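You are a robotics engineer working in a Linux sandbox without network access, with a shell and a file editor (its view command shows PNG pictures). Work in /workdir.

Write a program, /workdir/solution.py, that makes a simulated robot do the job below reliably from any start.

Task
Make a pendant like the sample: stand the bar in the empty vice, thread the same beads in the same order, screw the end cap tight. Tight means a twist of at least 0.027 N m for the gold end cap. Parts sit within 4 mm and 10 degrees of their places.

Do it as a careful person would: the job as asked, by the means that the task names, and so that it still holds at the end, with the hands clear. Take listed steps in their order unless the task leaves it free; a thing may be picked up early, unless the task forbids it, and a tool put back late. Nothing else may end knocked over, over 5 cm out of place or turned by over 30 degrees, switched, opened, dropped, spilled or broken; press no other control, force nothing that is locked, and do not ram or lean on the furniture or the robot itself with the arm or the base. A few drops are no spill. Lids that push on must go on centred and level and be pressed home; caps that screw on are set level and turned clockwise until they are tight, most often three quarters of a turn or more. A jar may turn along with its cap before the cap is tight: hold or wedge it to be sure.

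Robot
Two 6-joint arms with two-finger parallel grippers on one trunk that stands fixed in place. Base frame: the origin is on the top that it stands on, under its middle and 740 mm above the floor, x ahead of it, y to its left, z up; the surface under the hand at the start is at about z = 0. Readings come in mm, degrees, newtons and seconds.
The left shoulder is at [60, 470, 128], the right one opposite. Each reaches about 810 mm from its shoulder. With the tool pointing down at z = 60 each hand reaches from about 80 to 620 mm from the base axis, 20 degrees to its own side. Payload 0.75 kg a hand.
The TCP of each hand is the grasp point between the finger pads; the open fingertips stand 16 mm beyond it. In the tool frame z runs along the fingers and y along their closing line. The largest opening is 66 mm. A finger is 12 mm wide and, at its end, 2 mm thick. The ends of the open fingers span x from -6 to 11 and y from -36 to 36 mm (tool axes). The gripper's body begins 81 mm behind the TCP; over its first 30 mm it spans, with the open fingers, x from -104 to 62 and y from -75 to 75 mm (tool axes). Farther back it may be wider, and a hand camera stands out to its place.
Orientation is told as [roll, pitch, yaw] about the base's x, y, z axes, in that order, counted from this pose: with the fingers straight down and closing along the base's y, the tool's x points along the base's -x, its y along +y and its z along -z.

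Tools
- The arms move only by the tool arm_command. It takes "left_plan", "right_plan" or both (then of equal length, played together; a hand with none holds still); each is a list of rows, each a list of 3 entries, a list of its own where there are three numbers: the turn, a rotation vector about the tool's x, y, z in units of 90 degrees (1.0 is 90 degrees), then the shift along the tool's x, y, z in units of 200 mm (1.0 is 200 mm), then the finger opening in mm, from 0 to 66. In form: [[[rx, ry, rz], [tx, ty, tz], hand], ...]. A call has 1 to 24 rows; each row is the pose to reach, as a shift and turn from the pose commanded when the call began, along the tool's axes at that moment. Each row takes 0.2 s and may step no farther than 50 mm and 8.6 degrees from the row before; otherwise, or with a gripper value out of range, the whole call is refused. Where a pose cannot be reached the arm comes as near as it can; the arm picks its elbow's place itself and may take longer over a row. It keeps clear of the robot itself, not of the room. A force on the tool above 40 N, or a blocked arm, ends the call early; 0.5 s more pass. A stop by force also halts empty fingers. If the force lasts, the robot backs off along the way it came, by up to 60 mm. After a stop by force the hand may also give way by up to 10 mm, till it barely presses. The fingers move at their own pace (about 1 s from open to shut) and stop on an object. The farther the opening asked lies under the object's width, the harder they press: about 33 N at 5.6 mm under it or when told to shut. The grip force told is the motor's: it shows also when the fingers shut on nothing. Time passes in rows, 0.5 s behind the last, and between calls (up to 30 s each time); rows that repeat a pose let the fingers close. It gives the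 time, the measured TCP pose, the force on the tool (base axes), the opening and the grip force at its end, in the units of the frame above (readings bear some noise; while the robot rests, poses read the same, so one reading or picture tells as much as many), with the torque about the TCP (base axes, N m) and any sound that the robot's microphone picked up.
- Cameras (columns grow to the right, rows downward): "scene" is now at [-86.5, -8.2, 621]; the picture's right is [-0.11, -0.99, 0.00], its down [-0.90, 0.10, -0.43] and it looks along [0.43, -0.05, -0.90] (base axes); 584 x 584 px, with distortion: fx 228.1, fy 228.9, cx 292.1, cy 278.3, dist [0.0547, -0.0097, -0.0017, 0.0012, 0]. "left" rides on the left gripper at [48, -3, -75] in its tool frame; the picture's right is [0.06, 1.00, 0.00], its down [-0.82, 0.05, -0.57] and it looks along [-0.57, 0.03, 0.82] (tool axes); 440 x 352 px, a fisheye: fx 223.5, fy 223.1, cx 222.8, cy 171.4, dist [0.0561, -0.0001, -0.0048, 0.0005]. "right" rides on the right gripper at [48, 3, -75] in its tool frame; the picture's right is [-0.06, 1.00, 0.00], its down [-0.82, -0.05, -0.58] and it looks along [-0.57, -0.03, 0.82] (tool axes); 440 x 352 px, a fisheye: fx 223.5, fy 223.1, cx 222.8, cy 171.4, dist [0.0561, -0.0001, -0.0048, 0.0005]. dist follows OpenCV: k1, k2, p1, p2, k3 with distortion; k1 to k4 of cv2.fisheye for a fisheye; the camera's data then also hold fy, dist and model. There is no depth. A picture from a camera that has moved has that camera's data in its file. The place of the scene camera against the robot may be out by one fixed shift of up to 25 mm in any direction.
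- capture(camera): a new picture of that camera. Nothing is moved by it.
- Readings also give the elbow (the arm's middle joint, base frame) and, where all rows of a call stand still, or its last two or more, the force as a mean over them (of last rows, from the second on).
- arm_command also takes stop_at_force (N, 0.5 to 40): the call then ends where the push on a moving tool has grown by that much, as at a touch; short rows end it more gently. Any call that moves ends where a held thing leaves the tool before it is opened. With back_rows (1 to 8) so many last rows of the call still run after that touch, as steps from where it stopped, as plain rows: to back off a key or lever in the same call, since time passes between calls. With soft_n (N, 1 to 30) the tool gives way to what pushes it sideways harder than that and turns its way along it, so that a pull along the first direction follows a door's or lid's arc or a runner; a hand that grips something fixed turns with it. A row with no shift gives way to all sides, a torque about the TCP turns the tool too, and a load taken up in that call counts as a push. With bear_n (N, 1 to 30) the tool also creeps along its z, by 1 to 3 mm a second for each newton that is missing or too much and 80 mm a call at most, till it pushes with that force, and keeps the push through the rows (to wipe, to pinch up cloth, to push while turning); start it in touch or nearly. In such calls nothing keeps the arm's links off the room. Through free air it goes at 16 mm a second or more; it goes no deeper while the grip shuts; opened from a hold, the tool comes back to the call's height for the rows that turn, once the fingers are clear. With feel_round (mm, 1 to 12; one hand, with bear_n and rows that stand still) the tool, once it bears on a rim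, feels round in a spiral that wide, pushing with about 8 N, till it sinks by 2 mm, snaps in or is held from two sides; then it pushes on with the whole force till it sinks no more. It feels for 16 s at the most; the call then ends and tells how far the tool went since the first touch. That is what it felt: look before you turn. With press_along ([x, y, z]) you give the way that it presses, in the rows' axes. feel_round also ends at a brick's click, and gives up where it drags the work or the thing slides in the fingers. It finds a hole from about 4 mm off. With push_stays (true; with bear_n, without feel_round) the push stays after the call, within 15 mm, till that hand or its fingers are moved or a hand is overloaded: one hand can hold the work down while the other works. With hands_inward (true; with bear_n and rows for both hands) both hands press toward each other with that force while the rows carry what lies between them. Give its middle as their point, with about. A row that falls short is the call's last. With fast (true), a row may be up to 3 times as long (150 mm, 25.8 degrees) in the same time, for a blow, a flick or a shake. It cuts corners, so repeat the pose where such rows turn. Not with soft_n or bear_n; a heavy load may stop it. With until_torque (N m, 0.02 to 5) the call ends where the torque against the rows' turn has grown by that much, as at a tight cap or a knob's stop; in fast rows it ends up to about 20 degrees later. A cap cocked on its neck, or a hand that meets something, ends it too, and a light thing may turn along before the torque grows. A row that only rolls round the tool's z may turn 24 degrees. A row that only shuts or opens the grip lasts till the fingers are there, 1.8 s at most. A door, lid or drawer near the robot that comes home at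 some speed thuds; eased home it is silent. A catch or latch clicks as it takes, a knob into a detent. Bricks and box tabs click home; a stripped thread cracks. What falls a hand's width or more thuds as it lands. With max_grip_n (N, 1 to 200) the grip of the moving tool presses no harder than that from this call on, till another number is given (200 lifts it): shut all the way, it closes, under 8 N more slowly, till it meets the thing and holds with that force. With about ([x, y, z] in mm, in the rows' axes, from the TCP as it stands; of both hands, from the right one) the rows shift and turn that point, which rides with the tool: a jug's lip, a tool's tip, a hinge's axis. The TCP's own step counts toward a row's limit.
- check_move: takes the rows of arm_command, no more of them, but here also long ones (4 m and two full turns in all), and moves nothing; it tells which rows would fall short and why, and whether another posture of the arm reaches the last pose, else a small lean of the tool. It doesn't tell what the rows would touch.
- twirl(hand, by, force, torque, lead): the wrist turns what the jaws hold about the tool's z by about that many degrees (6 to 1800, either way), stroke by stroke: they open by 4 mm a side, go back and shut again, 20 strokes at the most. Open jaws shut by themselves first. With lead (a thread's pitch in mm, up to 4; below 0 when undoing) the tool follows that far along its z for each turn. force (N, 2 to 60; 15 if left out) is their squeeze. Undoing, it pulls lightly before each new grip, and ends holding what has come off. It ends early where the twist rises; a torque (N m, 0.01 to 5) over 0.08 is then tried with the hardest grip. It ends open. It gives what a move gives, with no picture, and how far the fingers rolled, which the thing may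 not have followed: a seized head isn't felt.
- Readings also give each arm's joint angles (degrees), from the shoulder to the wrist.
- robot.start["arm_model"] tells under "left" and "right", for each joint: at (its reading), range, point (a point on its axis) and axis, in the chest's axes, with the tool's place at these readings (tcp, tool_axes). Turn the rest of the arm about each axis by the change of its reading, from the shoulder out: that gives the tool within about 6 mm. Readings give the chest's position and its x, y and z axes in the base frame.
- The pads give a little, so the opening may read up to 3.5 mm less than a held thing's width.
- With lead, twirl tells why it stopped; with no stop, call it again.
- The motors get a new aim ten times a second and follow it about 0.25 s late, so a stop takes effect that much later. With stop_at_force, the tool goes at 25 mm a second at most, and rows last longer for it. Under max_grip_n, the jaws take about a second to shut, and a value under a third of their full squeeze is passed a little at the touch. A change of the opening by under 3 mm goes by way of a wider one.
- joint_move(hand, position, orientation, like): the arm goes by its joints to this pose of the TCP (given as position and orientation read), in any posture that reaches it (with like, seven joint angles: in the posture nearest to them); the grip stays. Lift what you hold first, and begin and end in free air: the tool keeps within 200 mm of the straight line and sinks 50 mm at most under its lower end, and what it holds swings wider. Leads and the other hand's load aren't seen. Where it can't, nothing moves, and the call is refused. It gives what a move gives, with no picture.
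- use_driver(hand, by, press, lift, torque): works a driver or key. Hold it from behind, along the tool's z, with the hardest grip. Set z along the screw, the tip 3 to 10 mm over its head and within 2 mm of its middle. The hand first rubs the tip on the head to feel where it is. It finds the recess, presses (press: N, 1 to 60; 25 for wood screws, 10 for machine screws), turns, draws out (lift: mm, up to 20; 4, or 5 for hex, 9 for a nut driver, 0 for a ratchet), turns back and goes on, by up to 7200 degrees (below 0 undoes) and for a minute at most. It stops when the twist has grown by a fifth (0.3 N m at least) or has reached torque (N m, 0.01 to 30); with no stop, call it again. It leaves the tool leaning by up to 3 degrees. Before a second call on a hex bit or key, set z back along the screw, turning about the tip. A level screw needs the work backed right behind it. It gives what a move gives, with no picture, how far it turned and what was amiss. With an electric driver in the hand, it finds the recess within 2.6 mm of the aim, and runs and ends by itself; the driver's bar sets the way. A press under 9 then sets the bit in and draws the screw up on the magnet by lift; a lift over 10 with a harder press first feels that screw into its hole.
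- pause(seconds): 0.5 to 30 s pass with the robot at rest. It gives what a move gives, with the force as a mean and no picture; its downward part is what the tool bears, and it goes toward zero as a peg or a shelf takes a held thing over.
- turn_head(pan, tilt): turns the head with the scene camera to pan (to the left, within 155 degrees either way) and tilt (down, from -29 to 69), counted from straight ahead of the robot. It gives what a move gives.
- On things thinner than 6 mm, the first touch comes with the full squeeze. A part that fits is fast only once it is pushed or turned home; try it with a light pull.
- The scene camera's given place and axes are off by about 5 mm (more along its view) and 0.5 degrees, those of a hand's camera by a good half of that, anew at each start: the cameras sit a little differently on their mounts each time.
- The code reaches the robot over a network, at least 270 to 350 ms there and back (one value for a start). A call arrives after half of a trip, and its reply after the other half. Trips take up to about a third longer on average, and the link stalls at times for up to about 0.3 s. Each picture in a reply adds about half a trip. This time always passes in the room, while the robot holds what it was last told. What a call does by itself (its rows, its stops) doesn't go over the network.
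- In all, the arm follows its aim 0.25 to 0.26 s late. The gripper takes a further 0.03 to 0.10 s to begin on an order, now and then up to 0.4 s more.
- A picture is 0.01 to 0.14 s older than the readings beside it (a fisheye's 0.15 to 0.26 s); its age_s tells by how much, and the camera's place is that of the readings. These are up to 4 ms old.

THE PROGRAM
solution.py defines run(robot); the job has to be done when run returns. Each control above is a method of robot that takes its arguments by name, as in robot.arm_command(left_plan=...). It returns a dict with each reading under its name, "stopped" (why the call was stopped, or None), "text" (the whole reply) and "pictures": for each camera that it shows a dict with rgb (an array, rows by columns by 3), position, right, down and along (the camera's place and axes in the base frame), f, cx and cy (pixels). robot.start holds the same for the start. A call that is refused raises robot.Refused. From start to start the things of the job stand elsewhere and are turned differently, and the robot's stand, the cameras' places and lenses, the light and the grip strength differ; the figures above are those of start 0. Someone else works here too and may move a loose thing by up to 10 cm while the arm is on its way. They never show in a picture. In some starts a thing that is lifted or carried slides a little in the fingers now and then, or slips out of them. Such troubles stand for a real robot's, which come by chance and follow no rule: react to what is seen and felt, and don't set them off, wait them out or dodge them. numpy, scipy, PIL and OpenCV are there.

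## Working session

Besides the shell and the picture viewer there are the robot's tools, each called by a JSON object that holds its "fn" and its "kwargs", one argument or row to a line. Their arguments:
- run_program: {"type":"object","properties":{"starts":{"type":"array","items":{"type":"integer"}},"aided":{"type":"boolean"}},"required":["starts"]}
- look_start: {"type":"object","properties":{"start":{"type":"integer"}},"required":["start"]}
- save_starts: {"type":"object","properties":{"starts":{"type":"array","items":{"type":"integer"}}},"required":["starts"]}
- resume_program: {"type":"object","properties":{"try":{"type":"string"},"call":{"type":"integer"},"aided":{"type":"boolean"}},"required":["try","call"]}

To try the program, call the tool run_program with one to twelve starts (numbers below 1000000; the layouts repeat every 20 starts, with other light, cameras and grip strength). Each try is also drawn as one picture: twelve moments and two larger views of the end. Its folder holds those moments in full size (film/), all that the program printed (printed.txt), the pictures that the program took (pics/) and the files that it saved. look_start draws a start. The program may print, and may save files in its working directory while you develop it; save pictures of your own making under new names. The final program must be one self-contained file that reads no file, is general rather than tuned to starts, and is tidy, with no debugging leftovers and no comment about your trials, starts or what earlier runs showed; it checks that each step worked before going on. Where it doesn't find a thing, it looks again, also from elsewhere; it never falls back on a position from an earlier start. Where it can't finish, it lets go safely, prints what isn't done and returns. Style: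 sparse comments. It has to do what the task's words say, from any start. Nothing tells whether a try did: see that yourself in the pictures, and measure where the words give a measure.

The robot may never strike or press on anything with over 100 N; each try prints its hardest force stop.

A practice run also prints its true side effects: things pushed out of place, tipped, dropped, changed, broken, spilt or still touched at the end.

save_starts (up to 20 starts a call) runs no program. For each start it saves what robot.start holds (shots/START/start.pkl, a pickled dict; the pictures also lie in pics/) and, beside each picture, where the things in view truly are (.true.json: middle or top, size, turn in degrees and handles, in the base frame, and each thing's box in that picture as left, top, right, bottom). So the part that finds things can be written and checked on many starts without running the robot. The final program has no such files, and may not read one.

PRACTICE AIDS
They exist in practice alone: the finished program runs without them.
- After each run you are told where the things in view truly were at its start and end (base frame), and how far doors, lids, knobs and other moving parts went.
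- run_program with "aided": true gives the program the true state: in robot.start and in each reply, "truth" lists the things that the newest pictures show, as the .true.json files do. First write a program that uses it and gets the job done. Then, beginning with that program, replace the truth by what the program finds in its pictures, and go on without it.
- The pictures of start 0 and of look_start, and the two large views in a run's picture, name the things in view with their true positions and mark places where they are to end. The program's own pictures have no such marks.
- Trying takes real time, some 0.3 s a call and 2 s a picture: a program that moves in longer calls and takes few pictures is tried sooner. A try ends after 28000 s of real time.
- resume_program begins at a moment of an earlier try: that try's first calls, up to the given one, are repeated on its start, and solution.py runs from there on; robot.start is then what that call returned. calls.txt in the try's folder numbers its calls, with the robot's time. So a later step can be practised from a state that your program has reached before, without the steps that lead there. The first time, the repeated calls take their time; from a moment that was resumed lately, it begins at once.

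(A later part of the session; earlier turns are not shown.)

```bash
cd /workdir && ls && ls src dev tmp | head -100 && wc -l src/*.py dev/*.py tmp/main.py && cat src/a_core.py src/b_arm.py
```

```text
dev
pics
runs
shots
solution.py
src
start0
tmp
dev:
base0.py
cam.py
exp.py
kin.py
mk.sh
mont.py
off.py
plot.py
show.py
truth.py

src:
a_core.py
b_arm.py
c_see.py
d_survey.py
e_vice.py
f_plan.py

tmp:
a.py
all.png
b.py
layouts.png
m.png
m2.png
main.py
patches.pkl
pnp.pkl
sites.pkl
spots.pkl
t1.py
t2.py
t3.py
t4.py
t5.py
t6.py
t7.py
t8.py
  194 src/a_core.py
  211 src/b_arm.py
  136 src/c_see.py
  271 src/d_survey.py
   91 src/e_vice.py
   31 src/f_plan.py
   33 dev/base0.py
   11 dev/cam.py
   52 dev/exp.py
   29 dev/kin.py
   17 dev/mont.py
   39 dev/off.py
   26 dev/plot.py
   16 dev/show.py
    8 dev/truth.py
   52 tmp/main.py
 1217 total
"""Make a bead pendant like the sample: bar into the vice, beads onto the bar, cap screwed tight.

Lengths are in mm and angles in degrees, in the robot's base frame unless said otherwise.
"""
import cv2
import numpy as np
from scipy import ndimage
from scipy.optimize import least_squares
from scipy.spatial.transform import Rotation

UP = np.array([0.0, 0.0, 1.0])
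TOOL_DOWN = np.diag([-1.0, 1.0, -1.0])


class Trouble(Exception):
    """A step that did not work and cannot be made good."""


# ---------------------------------------------------------------- geometry

def rot_y(deg):
    c, s = np.cos(np.radians(deg)), np.sin(np.radians(deg))
    return np.array([[c, 0, s], [0, 1, 0], [-s, 0, c]])


def rot_z(deg):
    c, s = np.cos(np.radians(deg)), np.sin(np.radians(deg))
    return np.array([[c, -s, 0], [s, c, 0], [0, 0, 1]])


def from_rotvec(deg):
    return cv2.Rodrigues(np.radians(np.asarray(deg, float)))[0]


def to_rotvec(R):
    return Rotation.from_matrix(R).as_rotvec(degrees=True)


def wrap(deg, period=360.0):
    return (deg + period / 2) % period - period / 2


def norm(v):
    return np.linalg.norm(v, axis=-1)


def unit(v):
    return v / np.maximum(norm(v), 1e-9)[..., None]


def heading(v):
    return np.degrees(np.arctan2(v[1], v[0]))


def flat_dir(deg):
    return rot_z(deg)[:, 0]


def at_height(p, z):
    return np.array([p[0], p[1], z], float)


def tool_axes(yaw, lean=0.0):
    """Fingers down, the camera looking towards `yaw`; with `lean` the tips swing that way too."""
    return rot_z(yaw) @ rot_y(-lean) @ TOOL_DOWN


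def yaw_of(R):
    return heading(R[:, 1]) - 90


# ---------------------------------------------------------------- pictures

class View:
    """A picture together with the place and axes of its camera."""

    def __init__(self, picture):
        self.rgb = np.asarray(picture["rgb"])
        self.focal = np.array([picture["f"], picture.get("fy", picture["f"])], float)
        self.middle = np.array([picture["cx"], picture["cy"]], float)
        self.dist = np.array(picture.get("dist", np.zeros(5)), float)
        self.fisheye = picture.get("model") == "fisheye"
        self.pos = np.array(picture["position"], float)
        u, _, vt = np.linalg.svd(np.array([picture["right"], picture["down"], picture["along"]]).T)
        self.R = u @ vt

    def pixel(self, local):
        k = self.dist
        if self.fisheye:
            r = np.maximum(np.hypot(local[..., 0], local[..., 1]), 1e-9)
            t = np.arctan2(r, local[..., 2])
            s = t * t
            xy = local[..., :2] * (t * (1 + s * (k[0] + s * (k[1] + s * (k[2] + s * k[3])))) / r)[..., None]
        else:
            x, y = np.moveaxis(local[..., :2] / np.maximum(local[..., 2:], 1e-3), -1, 0)
            s = np.minimum(x * x + y * y, 4.0)
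            g = 1 + s * (k[0] + s * (k[1] + s * k[4]))
            xy = np.stack([x * g + 2 * k[2] * x * y + k[3] * (s + 2 * x * x),
                           y * g + 2 * k[3] * x * y + k[2] * (s + 2 * y * y)], -1)
        return xy * self.focal + self.middle

    def project(self, points):
        return self.pixel((np.asarray(points, float) - self.pos) @ self.R)

    def ray(self, uv):
        uv = np.asarray(uv, float)
        guess = (uv - self.middle) / self.focal
        for _ in range(12):
            if self.fisheye:
                t = np.maximum(norm(guess), 1e-9)[..., None]
                local = np.concatenate([guess * np.sin(t) / t, np.cos(t)], -1)
            else:
                local = unit(np.concatenate([guess, np.ones_like(guess[..., :1])], -1))
            guess = guess + 0.85 * (uv - self.pixel(local)) / self.focal
        return local @ self.R.T

    def hit(self, uv, z):
        d = self.ray(uv)
        return self.pos + d * ((z - self.pos[2]) / np.minimum(d[..., 2], -1e-3))[..., None]

    def px_per_mm(self, point):
        return self.focal[0] / norm(np.asarray(point) - self.pos)

    def inside(self, uv, margin=0):
        h, w = self.rgb.shape[:2]
        return ((uv[..., 0] >= margin) & (uv[..., 0] <= w - 1 - margin)
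                & (uv[..., 1] >= margin) & (uv[..., 1] <= h - 1 - margin))


def sample(image, uv):
    """Bilinear values of a float32 image at any array of pixels."""
    flat = np.asarray(uv, np.float32).reshape(-1, 2)
    pad = np.zeros((-len(flat) % 1024, 2), np.float32)
    grid = np.concatenate([flat, pad]).reshape(-1, 1024, 2)
    out = cv2.remap(image, grid, None, cv2.INTER_LINEAR, borderMode=cv2.BORDER_REPLICATE)
    return out.reshape(-1, *image.shape[2:])[:len(flat)].reshape(uv.shape[:-1] + image.shape[2:])


def find_edges(image, uv, normal, reach, sign=0):
    """Offsets along the normals to the strongest steps in the image, and their strengths.

    With a sign, only steps that rise (1) or fall (-1) along the normal count.
    """
    t = np.arange(-reach - 1.5, reach + 1.51, 0.25)
    values = sample(image, uv[:, None] + t[None, :, None] * normal[:, None])
    step = values[:, 4:] - values[:, :-4]
    if step.ndim == 3:
        step = norm(step)
    else:
        sign = np.reshape(sign, (-1, 1))
        step = np.where(sign, np.maximum(step * sign, 0), np.abs(step))
    t = t[2:-2]
    best = (step * (np.abs(t) <= reach) * (1 - 0.3 * np.abs(t) / reach)).argmax(1)
    peak = step[np.arange(len(uv)), best]
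    weight = np.maximum(step - 0.6 * peak[:, None], 0) * (np.abs(t[None] - t[best][:, None]) < 1.8)
    return (weight * t).sum(1) / (weight.sum(1) + 1e-9), peak


def fit_outline(image, outline, x0, reaches, spread, sign=0, faint=0.0):
    """Fit parameters so that outline(x) -> (pixels, normals, valid) lies on edges of the image.

    Returns the parameters and the share of the valid points that met an edge.
    """
    x0 = np.array(x0, float)
    x, share = x0.copy(), 0.0
    for reach in reaches:
        uv, normal, valid = outline(x)
        offset, strength = find_edges(image, uv, normal, reach, sign)
        use = valid & (strength > faint)
        if use.sum() < len(x) + 3:
            return x, 0.0
        target = uv + normal * offset[:, None]

        def misfit(y):
            return np.r_[((outline(y)[0] - target) * normal).sum(1)[use], (y - x0) / spread * 0.3]

        fit = least_squares(misfit, x, loss="cauchy", f_scale=max(0.35, reach / 8), max_nfev=12)
        x = fit.x
        share = (np.abs(fit.fun[:use.sum()]) < 0.6).sum() / valid.sum()
    return x, share


def outline_of(view, points, tangents, shift=0.0):
    """Pixels and unit normals (to the left of the tangents, seen from the camera) of 3D edge points."""
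    uv = view.project(points + shift)
    d = unit(view.project(points + shift + 0.01 * unit(tangents)) - uv)
    return uv, np.stack([d[:, 1], -d[:, 0]], -1)


def along_edges(edges, count):
    """Points and tangents spread over straight edges, leaving out their ends."""
    t = np.linspace(0.12, 0.88, count)[:, None]
    points = np.concatenate([a + t * (b - a) for a, b in edges])
    return points, np.repeat([b - a for a, b in edges], count, axis=0)


# ---------------------------------------------------------------- arms

TIP_Z = 16.0
TIPS = np.array([0.0, 0.0, TIP_Z])
LEAST_BEND = 18.0
OPEN = 66.0
ROLL_LIMIT = 165.0
# Edges of a finger's end in the tool frame, y counted from the pad.
FINGER_EDGES = np.array([[[12.3, 11.3, -3.3], [8.6, 1.9, 15.9]],
                         [[8.6, -0.1, 15.9], [-1.1, -0.1, 15.9]],
                         [[-1.1, -0.1, 15.9], [-11.8, 3.0, -13.3]]])
FRICTION = np.array([0.24, 0.55, 0.5, 0.1, 0.12, 0.3])
SAG = np.array([0.0, 1.15, 0.6, 0.2, 0.0, 0.0])


class Arm:
    """One arm: its kinematics, the errors of its readings, its moves and its camera.

    Poses handed in and out are true ones; the robot's own numbers are called read or aimed.
    """

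    def __init__(self, robot, side):
        self.robot, self.side = robot, side
        model = robot.start["arm_model"][side]
        joint = np.array(model["point"], float)
        self.shoulder = joint[1] + robot.start["chest position"]
        self.upper, self.fore = norm(joint[3] - joint[1]), norm(joint[5] - joint[3])
        self.hand = norm(np.array(model["tcp"]) - joint[5])
        self.offsets = np.zeros(6)
        self.flex = np.zeros(6)
        self.white = np.ones(3)
        self.opening = OPEN
        self.read(robot.start)
        self.aim = self.forward(self.q)
        self.aim_known = False
        self.lag = np.zeros(6)
        first = View(robot.start["pictures"][side])
        p, R = self.forward(self.q)
        self.told_mount = self.cam_pos, self.cam_R = R.T @ (first.pos - p), R.T @ first.R

    # kinematics

    def forward(self, q):
        plane = rot_z(q[0])
        fore = plane @ rot_y(q[1] + q[2])
        R = fore @ rot_z(q[3]) @ rot_y(q[4]) @ rot_z(q[5])
        wrist = self.shoulder + self.upper * (plane @ rot_y(q[1]))[:, 2] + self.fore * fore[:, 2]
        return wrist + self.hand * R[:, 2], R

    def inverse(self, p, R):
        d = p - self.hand * R[:, 2] - self.shoulder
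        a, b, c = self.upper, self.fore, norm(d)
        bend = np.arccos(np.clip((c * c - a * a - b * b) / (2 * a * b), -1, 1))
        lift = np.arctan2(np.hypot(d[0], d[1]), d[2]) - np.arctan2(b * np.sin(bend), a + b * np.cos(bend))
        arm = [heading(d), np.degrees(lift), np.degrees(bend)]
        W = (rot_z(arm[0]) @ rot_y(arm[1] + arm[2])).T @ R
        wrist = [np.arctan2(W[1, 2], W[0, 2]), np.arccos(np.clip(W[2, 2], -1, 1)), np.arctan2(W[2, 1], -W[2, 0])]
        return np.r_[arm, np.degrees(wrist)]

    def loads(self, q):
        """How much the hand's weight bears on each joint, near 1 at most."""
        p, R = self.forward(q)
        plane = rot_z(q[0])
        mass = p - 120 * R[:, 2] - 20 * R[:, 0]
        wrist = p - self.hand * R[:, 2]
        elbow = self.shoulder + self.upper * (plane @ rot_y(q[1]))[:, 2]
        fore = plane @ rot_y(q[1] + q[2])
        joints = [(self.shoulder, plane[:, 1], 600), (elbow, plane[:, 1], 300),
                  (wrist, fore[:, 2], 100), (wrist, (fore @ rot_z(q[3]))[:, 1], 100)]
        return np.array([0] + [(axis[1] * (mass - at)[0] - axis[0] * (mass - at)[1]) / arm
                               for at, axis, arm in joints] + [0])

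    def true_pose(self, q):
        return self.forward(q + self.offsets + self.flex * self.loads(q))

    def joints_for(self, p, R):
        q = self.inverse(p, R) - self.offsets
        return q - self.flex * self.loads(q)

    def can_reach(self, p, R, bend=LEAST_BEND):
        q = self.joints_for(p, R)
        return bool(bend < q[2] < 158 and -80 < q[1] < 78 and abs(q[3]) < 100 and 12 < q[4] < 121
                    and abs(q[5]) < ROLL_LIMIT)

    def within_reach(self, p, R):
        """The pose itself or, where it lies too far out, the same fingertips with the hand leaning."""
        tips = p + R @ TIPS
        axis = unit(np.cross(tips - self.shoulder, UP))
        for lean in np.arange(0, 45, 0.5):
            turned = from_rotvec(axis * lean) @ R
            if self.joints_for(tips - turned @ TIPS, turned)[2] > LEAST_BEND:
                break
        return tips - turned @ TIPS, turned

    # readings

    def read(self, reply):
        self.reply = reply
        R = Rotation.from_euler("xyz", reply[self.side + "_orientation"], degrees=True).as_matrix() @ TOOL_DOWN
        self.q = self.inverse(np.array(reply[self.side + "_position"], float), R)
        self.width = reply[self.side + "_width"]

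    @property
    def pose(self):
        return self.true_pose(self.q)

    def point(self, local):
        p, R = self.pose
        return p + R @ local

    def look(self):
        return self.view_of(self.robot.capture(camera=self.side)["pictures"][self.side])

    def view_of(self, picture):
        view = View(picture)
        R = view.R @ self.told_mount[1].T
        self.q = self.inverse(view.pos - R @ self.told_mount[0], R)
        view.arm, view.q, view.width = self, self.q.copy(), self.width
        return self.place_view(view)

    def place_view(self, view):
        view.tool = p, R = self.true_pose(view.q)
        view.pos, view.R = p + R @ self.cam_pos, R @ self.cam_R
        return view

    def find_own_fingers(self, views):
        """Correct the camera's place on the hand by where the open fingertips show."""
        found = []
        for view in views:
            p, R = view.tool
            edges = []
            for side in (-1, 1):
                ends = (FINGER_EDGES + [0, view.width / 2, 0]) * [1, side, 1]
                edges += list(ends if side < 0 else ends[:, ::-1])
            points, tangents = along_edges(edges, 10)

            def outline(x):
                uv, normal = outline_of(view, p + (points - x) @ R.T, tangents @ R.T)
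                return uv, normal, np.ones(len(uv), bool)

            grey = cv2.GaussianBlur(view.rgb.astype(np.float32).mean(2), (0, 0), 0.6)
            shift, share = fit_outline(grey, outline, np.zeros(3), (24, 14, 8, 4, 3, 3), 8.0, sign=1)
            if share > 0.8:
                found.append(shift)
        if found:
            self.cam_pos = self.cam_pos + np.median(found, axis=0)
        return len(found)

    # moves

    def send(self, aims, opening=None, **options):
        """Play joint aims as rows. Returns the reply of the last call."""
        self.opening = self.opening if opening is None else float(opening)
        poses = [self.forward(q) for q in aims]
        for i in range(0, len(poses), 24):
            p0, R0 = self.aim
            rows = [[(to_rotvec(R0.T @ R) / 90).tolist(), (R0.T @ (p - p0) / 200).tolist(), self.opening]
                    for p, R in poses[i:i + 24]]
            reply = self.robot.arm_command(**{self.side + "_plan": rows}, **options)
            self.read(reply)
            self.aim = poses[i:i + 24][-1]
            if reply["stopped"] or "out of reach" in reply["text"]:
                self.lose_aim()
                break
        return self.reply

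    def lose_aim(self):
        self.lag = np.zeros(6)
        self.aim, self.aim_known = self.forward(self.q - self.sag(self.q)), False

    def regain_aim(self):
        """Rows are relative; a joint move is the only order that names an absolute pose."""
        p, R = self.forward(self.q - self.sag(self.q))
        angles = Rotation.from_matrix(R @ TOOL_DOWN).as_euler("xyz", degrees=True)
        self.read(self.robot.joint_move(hand=self.side, position=p.tolist(), orientation=angles.tolist(),
                                        like=self.reply[self.side + "_joint angles"]))
        self.aim, self.aim_known, self.lag = (p, R), True, np.zeros(6)

    def sag(self, q):
        return SAG * self.loads(q)

    def line(self, p, R, step, start=None):
        """True poses along a straight line; the roll takes the way that its joint allows."""
        p0, R0 = self.pose if start is None else start
        q0, q1 = self.inverse(p0, R0), self.inverse(p, R)
        turn = wrap(q1[0] - q0[0]) - (q1[5] - q0[5])
        rest = to_rotvec(R0.T @ rot_z(-turn) @ R)
        if norm(rest) > 60:
            spin = to_rotvec(R @ R0.T)[2]
            turn += wrap(spin - turn)
            rest = to_rotvec(R0.T @ rot_z(-turn) @ R)
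        n = int(max(1, np.ceil(norm(p - p0) / step), np.ceil((abs(turn) + norm(rest)) / 6.5)))
        return [(p0 + t * (p - p0), rot_z(t * turn) @ R0 @ from_rotvec(t * rest)) for t in np.arange(1, n + 1) / n]

    def follow(self, poses, opening=None, hold=1, **options):
        """Go through true poses, aiming each joint ahead by its friction and sag."""
        aims, last = [], self.q
        for pose in poses:
            q = self.joints_for(*self.within_reach(*pose))
            self.lag = np.clip(self.lag + 4 * (q - last), -FRICTION, FRICTION)
            aims.append(q + self.lag - self.sag(q))
            last = q
        return self.send(aims + aims[-1:] * hold, opening, **options)

    def move(self, p, R=None, opening=None, step=25.0, **options):
        return self.follow(self.line(np.asarray(p, float), self.pose[1] if R is None else R, step), opening, **options)

    def grip(self, opening, rows=1, **options):
        return self.send([self.inverse(*self.aim)] * rows, opening, **options)
```

```bash
cd /workdir && cat src/c_see.py src/d_survey.py
```

```text
# ---------------------------------------------------------------- seeing

BOARD_SIZE = np.array([380.0, 160.0])
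BOARD_Z = 12.0
BOARD_RIM = 2.8
AREA = np.array([[-60.0, -480.0], [600.0, 480.0]])
# Radius and height of each kind of small part.
DRUM, SPACER, CAP = (7.0, 11.0), (5.5, 8.0), (6.0, 13.0)
# Hue and least saturation of each colour; what is paler is silver.
HUES = {"orange": (19, 0.33), "gold": (42, 0.32), "green": (117, 0.15), "teal": (182, 0.17), "blue": (232, 0.2),
        "purple": (265, 0.17), "pink": (335, 0.1)}
FINGER_SOLIDS = [[(8.6, 0, 16), (8.6, 2, 16), (-1.1, 0, 16), (-1.1, 2, 16), (18.4, 27, -35), (18.4, 5, -35),
                  (-20, 27, -35), (-20, 5, -35)],
                 [(18.4, 27, -35), (18.4, 5, -35), (-20, 27, -35), (-20, 5, -35), (32, 28, -58), (32, 5, -58),
                  (-31, 28, -62), (-31, 6, -62)]]


def shape_of(kind):
    return {"silver": SPACER, "gold": CAP}.get(kind, DRUM)


def to_lab(rgb):
    return cv2.cvtColor(np.ascontiguousarray(rgb, np.float32) / 255, cv2.COLOR_RGB2LAB)


def free_pixels(view):
    """The part of a picture that neither the fingers nor the lens's rim cover."""
    if not hasattr(view, "free"):
        h, w = view.rgb.shape[:2]
        view.free = np.ones((h, w), np.uint8)
        if view.fisheye:
            p, R = view.tool
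            t = np.linspace(0, 1, 7)[:, None, None, None]
            for side in (-1, 1):
                for solid in FINGER_SOLIDS:
                    corners = (np.array(solid, float) + [0, view.width / 2, 0]) * [1, side, 1]
                    dense = (corners[:, None] * t + corners[None] * (1 - t)).reshape(-1, 3)
                    hull = cv2.convexHull(view.project(p + dense @ R.T).round().astype(np.int32))
                    cv2.fillConvexPoly(view.free, hull, 0)
            v, u = np.indices((h, w))
            view.free[(np.hypot(u - view.middle[0], v - view.middle[1]) > 245) | (v > h - 40)] = 0
        view.free = view.free.astype(np.float32)
    return view.free


class Plan:
    """A picture redrawn from straight above, on a level plane."""

    def __init__(self, view, z, low=AREA[0], high=AREA[1], cell=1.0):
        self.low, self.cell, self.z = np.array(low, float), cell, z
        x, y = np.meshgrid(np.arange(low[0], high[0], cell), np.arange(low[1], high[1], cell), indexing="ij")
        self.points = np.stack([x, y, np.full_like(x, z)], -1).astype(np.float32)
        uv = view.project(self.points).astype(np.float32)
        self.rgb = cv2.remap(view.rgb, uv, None, cv2.INTER_LINEAR, borderMode=cv2.BORDER_REPLICATE)
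        ray = unit(self.points - view.pos.astype(np.float32))
        self.slant = np.degrees(np.arccos(np.clip(-ray[..., 2], -1, 1)))
        self.valid = (cv2.remap(free_pixels(view), uv, None, cv2.INTER_LINEAR) > 0.99) & (ray @ view.R[:, 2] > 0.2)

    def place(self, row, col):
        return np.r_[self.low + self.cell * np.array([row, col]), self.z]


def peaks(score, least, spacing):
    top = ndimage.maximum_filter(score, spacing)
    rows, cols = np.nonzero((score == top) & (score > least))
    order = np.argsort(-score[rows, cols])
    return list(zip(rows[order], cols[order]))


def colour_name(rgb):
    hue, saturation, _ = cv2.cvtColor(np.float32(rgb / (np.max(rgb) + 1e-6))[None, None], cv2.COLOR_RGB2HSV)[0, 0]
    name = min(HUES, key=lambda n: abs(wrap(HUES[n][0] - hue)))
    return name if saturation > HUES[name][1] else "silver"


def small_things(view, around=None, span=150.0):
    """Bead-sized spots that differ from all that lies around them: (pixel, colour, contrast)."""
    middle = view.pos[:2] if around is None else np.asarray(around)[:2]
    span = 1.2 * view.pos[2] if around is None else span
    low, high = np.maximum(middle - span, AREA[0]), np.minimum(middle + span, AREA[1])
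    if (high - low).min() < 40:
        return []
    plan = Plan(view, BOARD_Z, low, high)
    lab = to_lab(plan.rgb)
    light = lab[..., 0]
    detail = np.sqrt(cv2.GaussianBlur((light - cv2.GaussianBlur(light, (0, 0), 2.5)) ** 2, (0, 0), 2.5))
    feature = np.dstack([cv2.GaussianBlur(lab, (0, 0), 2.5) * np.float32([0.7, 1, 1]), 4 * detail])
    h, w = light.shape
    padded = cv2.copyMakeBorder(feature, 20, 20, 20, 20, cv2.BORDER_REPLICATE)
    score = np.full((h, w), np.inf, np.float32)
    for angle in np.radians(np.arange(0, 360, 15)):
        i, j = 20 + int(round(15 * np.cos(angle))), 20 + int(round(15 * np.sin(angle)))
        score = np.minimum(score, ((padded[i:i + h, j:j + w] - feature) ** 2).sum(2))
    clear = cv2.erode(plan.valid.astype(np.uint8), np.ones((19, 19), np.uint8)) > 0
    score = cv2.GaussianBlur(np.sqrt(score), (0, 0), 2) * (clear & (plan.slant < 52))
    found = []
    for row, col in peaks(score, 6.0, 17):
        if not clear[max(row - 1, 0):row + 2, max(col - 1, 0):col + 2].all():
            continue
        patch = plan.rgb[max(row - 4, 0):row + 5, max(col - 4, 0):col + 5].reshape(-1, 3)
        found.append((view.project(plan.place(row, col)), np.median(patch, axis=0), float(score[row, col])))
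    return found


def part_outline(view, foot, kind, axis=UP):
    """Silhouette of a bead or cap standing on `foot`: pixels and outward normals."""
    radius, height = shape_of(kind)
    rings = {"silver": [(0, 1), (1, 1)], "gold": [(0, 0.97), (0.6, 1), (0.8, 0.87), (0.93, 0.55), (1, 0.1)]}.get(
        kind, [(0, 0.84), (0.2, 0.95), (0.5, 1), (0.8, 0.95), (1, 0.84)])
    a = unit(np.cross(axis, [0.6, 0.7, 0.4]))
    t = np.radians(np.arange(0, 360, 10))[:, None]
    circle = a * np.cos(t) + np.cross(axis, a) * np.sin(t)
    uv = view.project(np.concatenate([foot + axis * h * height + circle * r * radius for h, r in rings]))
    t = np.radians(np.arange(0, 360, 9))
    normal = np.c_[np.cos(t), np.sin(t)]
    support = uv @ normal.T
    weight = np.exp((support - support.max(0)) * 12)
    return (weight.T @ uv) / weight.sum(0)[:, None], normal


def centre_part(view, guess, kind):
    """Pixel of a standing part's middle, from its silhouette, and how well the silhouette fits."""
    height = shape_of(kind)[1]
    uv, normal = part_outline(view, guess - UP * height / 2, kind)
    middle = view.project(guess)
    image = cv2.GaussianBlur(to_lab(view.rgb), (0, 0), 0.6) * np.float32([0.6, 1, 1])
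    reach = 2.0 + 2.0 * view.px_per_mm(guess)

    def outline(x):
        moved = middle + (uv - middle) * (1 + x[2] / 100) + x[:2]
        return moved, normal, view.inside(moved, 2) & (sample(free_pixels(view), moved + 2 * normal) > 0.5)

    x, share = fit_outline(image, outline, [0, 0, 0], (reach, 0.6 * reach, 2.0), np.array([8, 8, 1.5]), faint=1.5)
    return middle + x[:2], share * outline(x)[2].mean()


# ---------------------------------------------------------------- survey

# For the right hand: place, yaw and lean. The left hand takes their mirror images.
SURVEY = [((360, -80, 210), 150, -20), ((300, -110, 185), 75, 0), ((240, -130, 210), 120, -20),
          ((200, -120, 210), 0, -20), ((240, -160, 210), -60, -20), ((120, -290, 210), 0, -20),
          ((210, -250, 185), 60, 0)]
PARK = ((260, -400, 270), 20, 0)
OFFSET_SPREAD = np.array([1.0, 1.5, 1.5, 2.5, 2.5, 2.5])
FLEX_SPREAD = np.array([0.01, 0.7, 0.7, 0.7, 0.7, 0.01])


def mirrored(arm, place, yaw, lean):
    sign = -1 if arm.side == "left" else 1
    return np.array(place, float) * [1, sign, 1], tool_axes(sign * yaw, lean)


def calibrate(arms, landmarks, noise, board=None):
    """Fit the joints' errors so that all views agree on the landmarks and on the board's edges.

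    A landmark is (point, spread of its height, [(view, pixel), ...]). Returns the fitted points.
    """
    rims = board.sights if board else []
    views = list({id(seen[0]): seen[0] for seen in rims + sum((seen for _, _, seen in landmarks), [])}.values())
    sights = [[(k, uv) for k, (_, _, seen) in enumerate(landmarks) for v, uv in seen if v is view] for view in views]
    sights = [(view, [k for k, _ in s], np.array([uv for _, uv in s])) for view, s in zip(views, sights) if s]
    start = np.array([point for point, _, _ in landmarks], float)
    spread = np.array([s for _, s, _ in landmarks])
    n = 15 * len(arms)
    placed = np.r_[board.middle[:2], board.yaw] if board else np.zeros(3)

    def apply(x):
        for arm, y in zip(arms, x[:n].reshape(-1, 15)):
            arm.offsets, arm.flex = y[:6] * OFFSET_SPREAD, y[6:12] * FLEX_SPREAD
            arm.cam_R = arm.told_mount[1] @ from_rotvec(0.3 * y[12:])
        for view in views:
            view.arm.place_view(view)
        if board:
            board.middle, board.yaw = at_height(placed + x[n:n + 3], BOARD_Z), placed[2] + x[n + 2]
        return start + x[n + 4:].reshape(-1, 3)

    def misfit(x):
        points = apply(x)
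        pixels = np.concatenate([view.project(points[k]) - uv for view, k, uv in sights]) / noise
        pixels /= (1 + (pixels ** 2).sum(1, keepdims=True) / 6) ** 0.45
        edges = np.concatenate([[]] + [((view.project(board.place(local)) - uv) * normal).sum(1) + x[n + 3]
                                       for view, local, uv, normal in rims]) / (2 * noise)
        edges /= (1 + edges ** 2 / 2) ** 0.45
        return np.r_[pixels.ravel(), edges, x[:n], x[n + 6::3] / spread, x[n:] / 100]

    x = np.concatenate([np.r_[a.offsets / OFFSET_SPREAD, a.flex / FLEX_SPREAD,
                              to_rotvec(a.told_mount[1].T @ a.cam_R) / 0.3] for a in arms] + [np.zeros(4 + start.size)])
    return apply(least_squares(misfit, x, max_nfev=15, ftol=1e-3).x)


def coloured_landmarks(views):
    """For each colour, the spots of all views that lie near one another."""
    landmarks = []
    for kind in HUES:
        spots = [(view, view.hit(uv, BOARD_Z), score) for view in views for uv, rgb, score in view.spots
                 if colour_name(rgb / view.arm.white) == kind and score > 13]
        groups = []
        for _, seed, _ in spots:
            near = {}
            for view, point, _ in sorted(spots, key=lambda s: -norm(s[1] - seed)):
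                if norm(point - seed) < 45:
                    near[id(view)] = view, point
            groups.append(list(near.values()))
        best = max(groups, key=len, default=[])
        if len(best) >= 3:
            landmarks.append((np.median([p for _, p in best], axis=0), 6.0, [(v, v.project(p)) for v, p in best]))
    return landmarks


def mosaic(views, z=BOARD_Z, cell=2.0):
    """Median over the views, from above, of log brightness, yellowness and redness against the table's."""
    layers = []
    for view in views:
        plan = Plan(view, z, cell=cell)
        r, g, b = np.moveaxis(np.log(plan.rgb.astype(np.float32) + 8), -1, 0)
        layer = np.dstack([(r + g + b) / 3, r - b, r - g])
        valid = plan.valid & (plan.slant < 55)
        wood = valid & (layer[..., 1] >= np.percentile(layer[valid, 1], 50))
        layer -= np.median(layer[wood], axis=0)
        layer[~valid] = np.inf
        layers.append(layer)
    layers = np.sort(layers, axis=0)
    count = np.isfinite(layers).sum(0)
    picks = [np.take_along_axis(layers, np.maximum(k, 0)[None], 0)[0] for k in ((count - 1) // 2, count // 2)]
    plan.seen = count[..., 0]
    return np.where(count > 0, (picks[0] + picks[1]) / 2, 0).astype(np.float32), plan


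def shape_kernel(plan, yaw, inside, outside, reach):
    """Mean over inside(x, y) less the mean over outside(x, y), for a shape turned by yaw."""
    t = np.arange(-int(reach / plan.cell), int(reach / plan.cell) + 1) * plan.cell
    x, y = np.moveaxis(np.stack(np.meshgrid(t, t, indexing="ij"), -1) @ rot_z(yaw)[:2, :2], -1, 0)
    a, b = inside(x, y), outside(x, y)
    return (a / a.sum() - b / b.sum()).astype(np.float32)


def best_match(image, plan, inside, outside, reach, yaws=(0,), allowed=1.0):
    best = (-np.inf,)
    for yaw in yaws:
        score = cv2.filter2D(image, -1, shape_kernel(plan, yaw, inside, outside, reach)) * allowed
        row, col = np.unravel_index(score.argmax(), score.shape)
        if score[row, col] > best[0]:
            best = float(score[row, col]), plan.place(row, col), float(yaw)
    return best


def box(length, width, least=-np.inf, most=0.0):
    return lambda x, y: (lambda d: (d > least) & (d <= most))(np.maximum(abs(x) - length / 2, abs(y) - width / 2))


def ring(inner, outer):
    return lambda x, y: (np.hypot(x, y) >= inner) & (np.hypot(x, y) <= outer)


def clear_of_robot(points, margin=0.0):
    x, y = points[..., 0], points[..., 1]
    return (np.hypot(x, y) > 55 + margin) & (np.hypot(x - 60, abs(y) - 470) > 85 + margin) & (np.hypot(x, y) < 600)


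def find_board(picture, plan):
    pale = np.clip(-picture[..., 1], 0, 0.5) * (picture[..., 0] > -0.5) * clear_of_robot(plan.points)
    shapes = box(*BOARD_SIZE, -24), box(*BOARD_SIZE, 0, 16), 235
    yaw = best_match(pale, plan, *shapes, np.arange(0, 180, 5))[2]
    return best_match(pale, plan, *shapes, yaw + np.arange(-3, 3.1, 0.5))


def find_discs(picture, plan):
    """The round feet of the empty vice (dark grey) and of the sample (dark red)."""
    allowed = clear_of_robot(plan.points, 25)
    red = np.clip(picture[..., 2], 0, 0.3) * (picture[..., 0] < -0.3)
    sample_foot = best_match(red, plan, ring(20, 29), ring(34, 42), 44, allowed=allowed)
    dark = np.clip(-picture[..., 0] - 0.35, 0, 0.6)
    allowed = allowed & (norm(plan.points - sample_foot[1]) > 45)
    return best_match(dark, plan, ring(21, 29), ring(33, 39), 40, allowed=allowed), sample_foot


def find_holder(picture, plan, board, avoid):
    allowed = (board.beyond(plan.points) < -18) & np.all([norm(plan.points - p) > 40 for p in avoid], axis=0)
    wooden = np.clip(picture[..., 1] + 0.35, 0, 0.5)
    return best_match(wooden, plan, box(32, 20), box(32, 20, 5, 11), 32, np.arange(0, 180, 15), allowed)


class Board:
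    def __init__(self, middle, yaw):
        self.middle, self.yaw, self.sights = middle, yaw, []

    def place(self, local):
        return self.middle + local @ rot_z(self.yaw).T

    def beyond(self, points):
        """How far points lie outside the board's edge; negative on the board."""
        return (np.abs((points - self.middle) @ rot_z(self.yaw))[..., :2] - BOARD_SIZE / 2).max(-1)

    def level(self, point):
        return BOARD_Z * float(self.beyond(point) < 0)

    def sight(self, views, reach):
        corners = np.array([[1, 1, 0], [-1, 1, 0], [-1, -1, 0], [1, -1, 0]]) * np.r_[BOARD_SIZE / 2 - BOARD_RIM, 0]
        local, tangents = along_edges(list(zip(corners, np.roll(corners, -1, axis=0))), 9)
        self.sights = []
        for view in views:
            uv, normal = outline_of(view, self.place(local), tangents @ rot_z(self.yaw).T)
            blue = cv2.GaussianBlur(view.rgb[..., 2].astype(np.float32), (0, 0), 0.6)
            offset, strength = find_edges(-to_lab(view.rgb)[..., 2] + 0.1 * blue, uv, normal, reach, sign=1)
            use = (strength > 3) & view.inside(uv, 6) & (norm(self.place(local) - view.pos) < 1.8 * view.pos[2])
            use &= np.all([sample(free_pixels(view), uv + k * normal) > 0.9 for k in (-6, 6)], axis=0)
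            if use.any():
                self.sights.append((view, local[use], (uv + normal * offset[:, None])[use], normal[use]))

    def white(self, views):
        """The colour cast of a camera, from the board's top."""
        x, y = np.meshgrid(np.linspace(-170, 170, 18), np.linspace(-65, 65, 8))
        points = self.place(np.c_[x.ravel(), y.ravel(), np.zeros(x.size)])
        colours = []
        for view in views:
            uv = view.project(points)
            seen = view.inside(uv, 4) & (sample(free_pixels(view), uv) > 0.9)
            colours += list(sample(view.rgb.astype(np.float32), uv)[seen])
        colours = np.array([c for c in colours if 60 < c.min() and c.max() < 250] + [np.ones(3)])
        return np.median(colours / colours.mean(1, keepdims=True), axis=0)


class Part:
    """A bead or the cap. Its axis is UP while it stands."""

    def __init__(self, kind, middle, strength=0.0, seen=()):
        self.kind, self.middle, self.strength, self.seen = kind, middle, strength, seen
        self.axis = UP


class Site:
    """All that is known of the table."""

    def __init__(self, arms):
        self.arms = arms
        self.views = []

    def look_round(self, poses):
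        for arm, other in (self.arms, self.arms[::-1]):
            other.move(*mirrored(other, *PARK), step=40)
            for pose in poses:
                arm.move(*mirrored(arm, *pose), step=40, hold=2)
                self.views.append(arm.look())

    def survey(self):
        for arm in self.arms:
            arm.find_own_fingers([view for view in self.views if view.arm is arm][::2])
        for view in self.views:
            view.spots = small_things(view.arm.place_view(view))
        landmarks = coloured_landmarks(self.views)
        if len(landmarks) < 3:
            raise Trouble("too few beads are in sight")
        for noise in (6.0, 1.0):
            points = calibrate(self.arms, landmarks, noise)
            landmarks = [(at_height(p, BOARD_Z), spread, seen) for p, (_, spread, seen) in zip(points, landmarks)]
        self.board = Board(*find_board(*mosaic(self.views))[1:])
        for arm in self.arms:
            arm.white = self.board.white([view for view in self.views if view.arm is arm])
        for reach in (5.0, 2.5):
            self.find_things()
            self.board.sight(self.views, reach)
            landmarks = []
            for part in self.parts:
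                fits = [(view, *centre_part(view, view.hit(uv, part.middle[2]), part.kind)) for view, uv in part.seen]
                seen = [(view, uv) for view, uv, share in fits if share > 0.6]
                if part.strength > 70 and len(seen) > 1:
                    landmarks.append((part.middle, 0.5, seen))
            calibrate(self.arms, landmarks, 0.4, self.board)
        self.find_things()

    def find_things(self):
        picture, plan = mosaic(self.views)
        (_, self.vice, _), (_, self.sample, _) = find_discs(picture, plan)
        _, self.holder, self.holder_yaw = find_holder(picture, plan, self.board, [self.vice, self.sample])
        self.parts = self.gather_spots(self.views)

    def may_hold_part(self, point):
        local = np.abs((point - self.holder) @ rot_z(self.holder_yaw))
        return (norm((point - self.vice)[:2]) > 33 and norm((point - self.sample)[:2]) > 35
                and (local[0] > 22 or local[1] > 16) and clear_of_robot(point, 3))

    def gather_spots(self, views, least=2):
        """Small parts on which the views agree, the surest first."""
        spots = []
        for view in views:
            for uv, rgb, score in view.spots:
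                for level in (0.0, BOARD_Z):
                    point = view.hit(uv, level + 5.5)
                    if self.board.beyond(point) * (1 if level else -1) < 4 and self.may_hold_part(point):
                        spots.append((point, view, uv, rgb / view.arm.white / (rgb.mean() + 1), score))
        parts = []
        while spots:
            points = np.array([s[0] for s in spots])
            apart = norm(points[:, None, :2] - points[:, :2]) + abs(points[:, None, 2] - points[:, 2])
            votes = np.maximum(1 - (apart / 6) ** 4, 0) @ np.clip([s[4] - 5 for s in spots], 0, 20) * 1.25
            group = [s for s, d in zip(spots, apart[votes.argmax()]) if d < 5]
            if len(group) < least:
                break
            weights = [view.px_per_mm(point) ** 4 for point, view, *_ in group]
            kind = colour_name(np.average([s[3] for s in group], axis=0, weights=weights))
            middle = np.median([s[0] for s in group], axis=0)
            middle[2] += shape_of(kind)[1] / 2 - 5.5
            parts.append(Part(kind, middle, float(votes.max()), [(s[1], s[2]) for s in group]))
            spots = [s for s in spots if norm((s[0] - middle)[:2]) > 11 and not any(s[2] is g[2] for g in group)]
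        return parts
```

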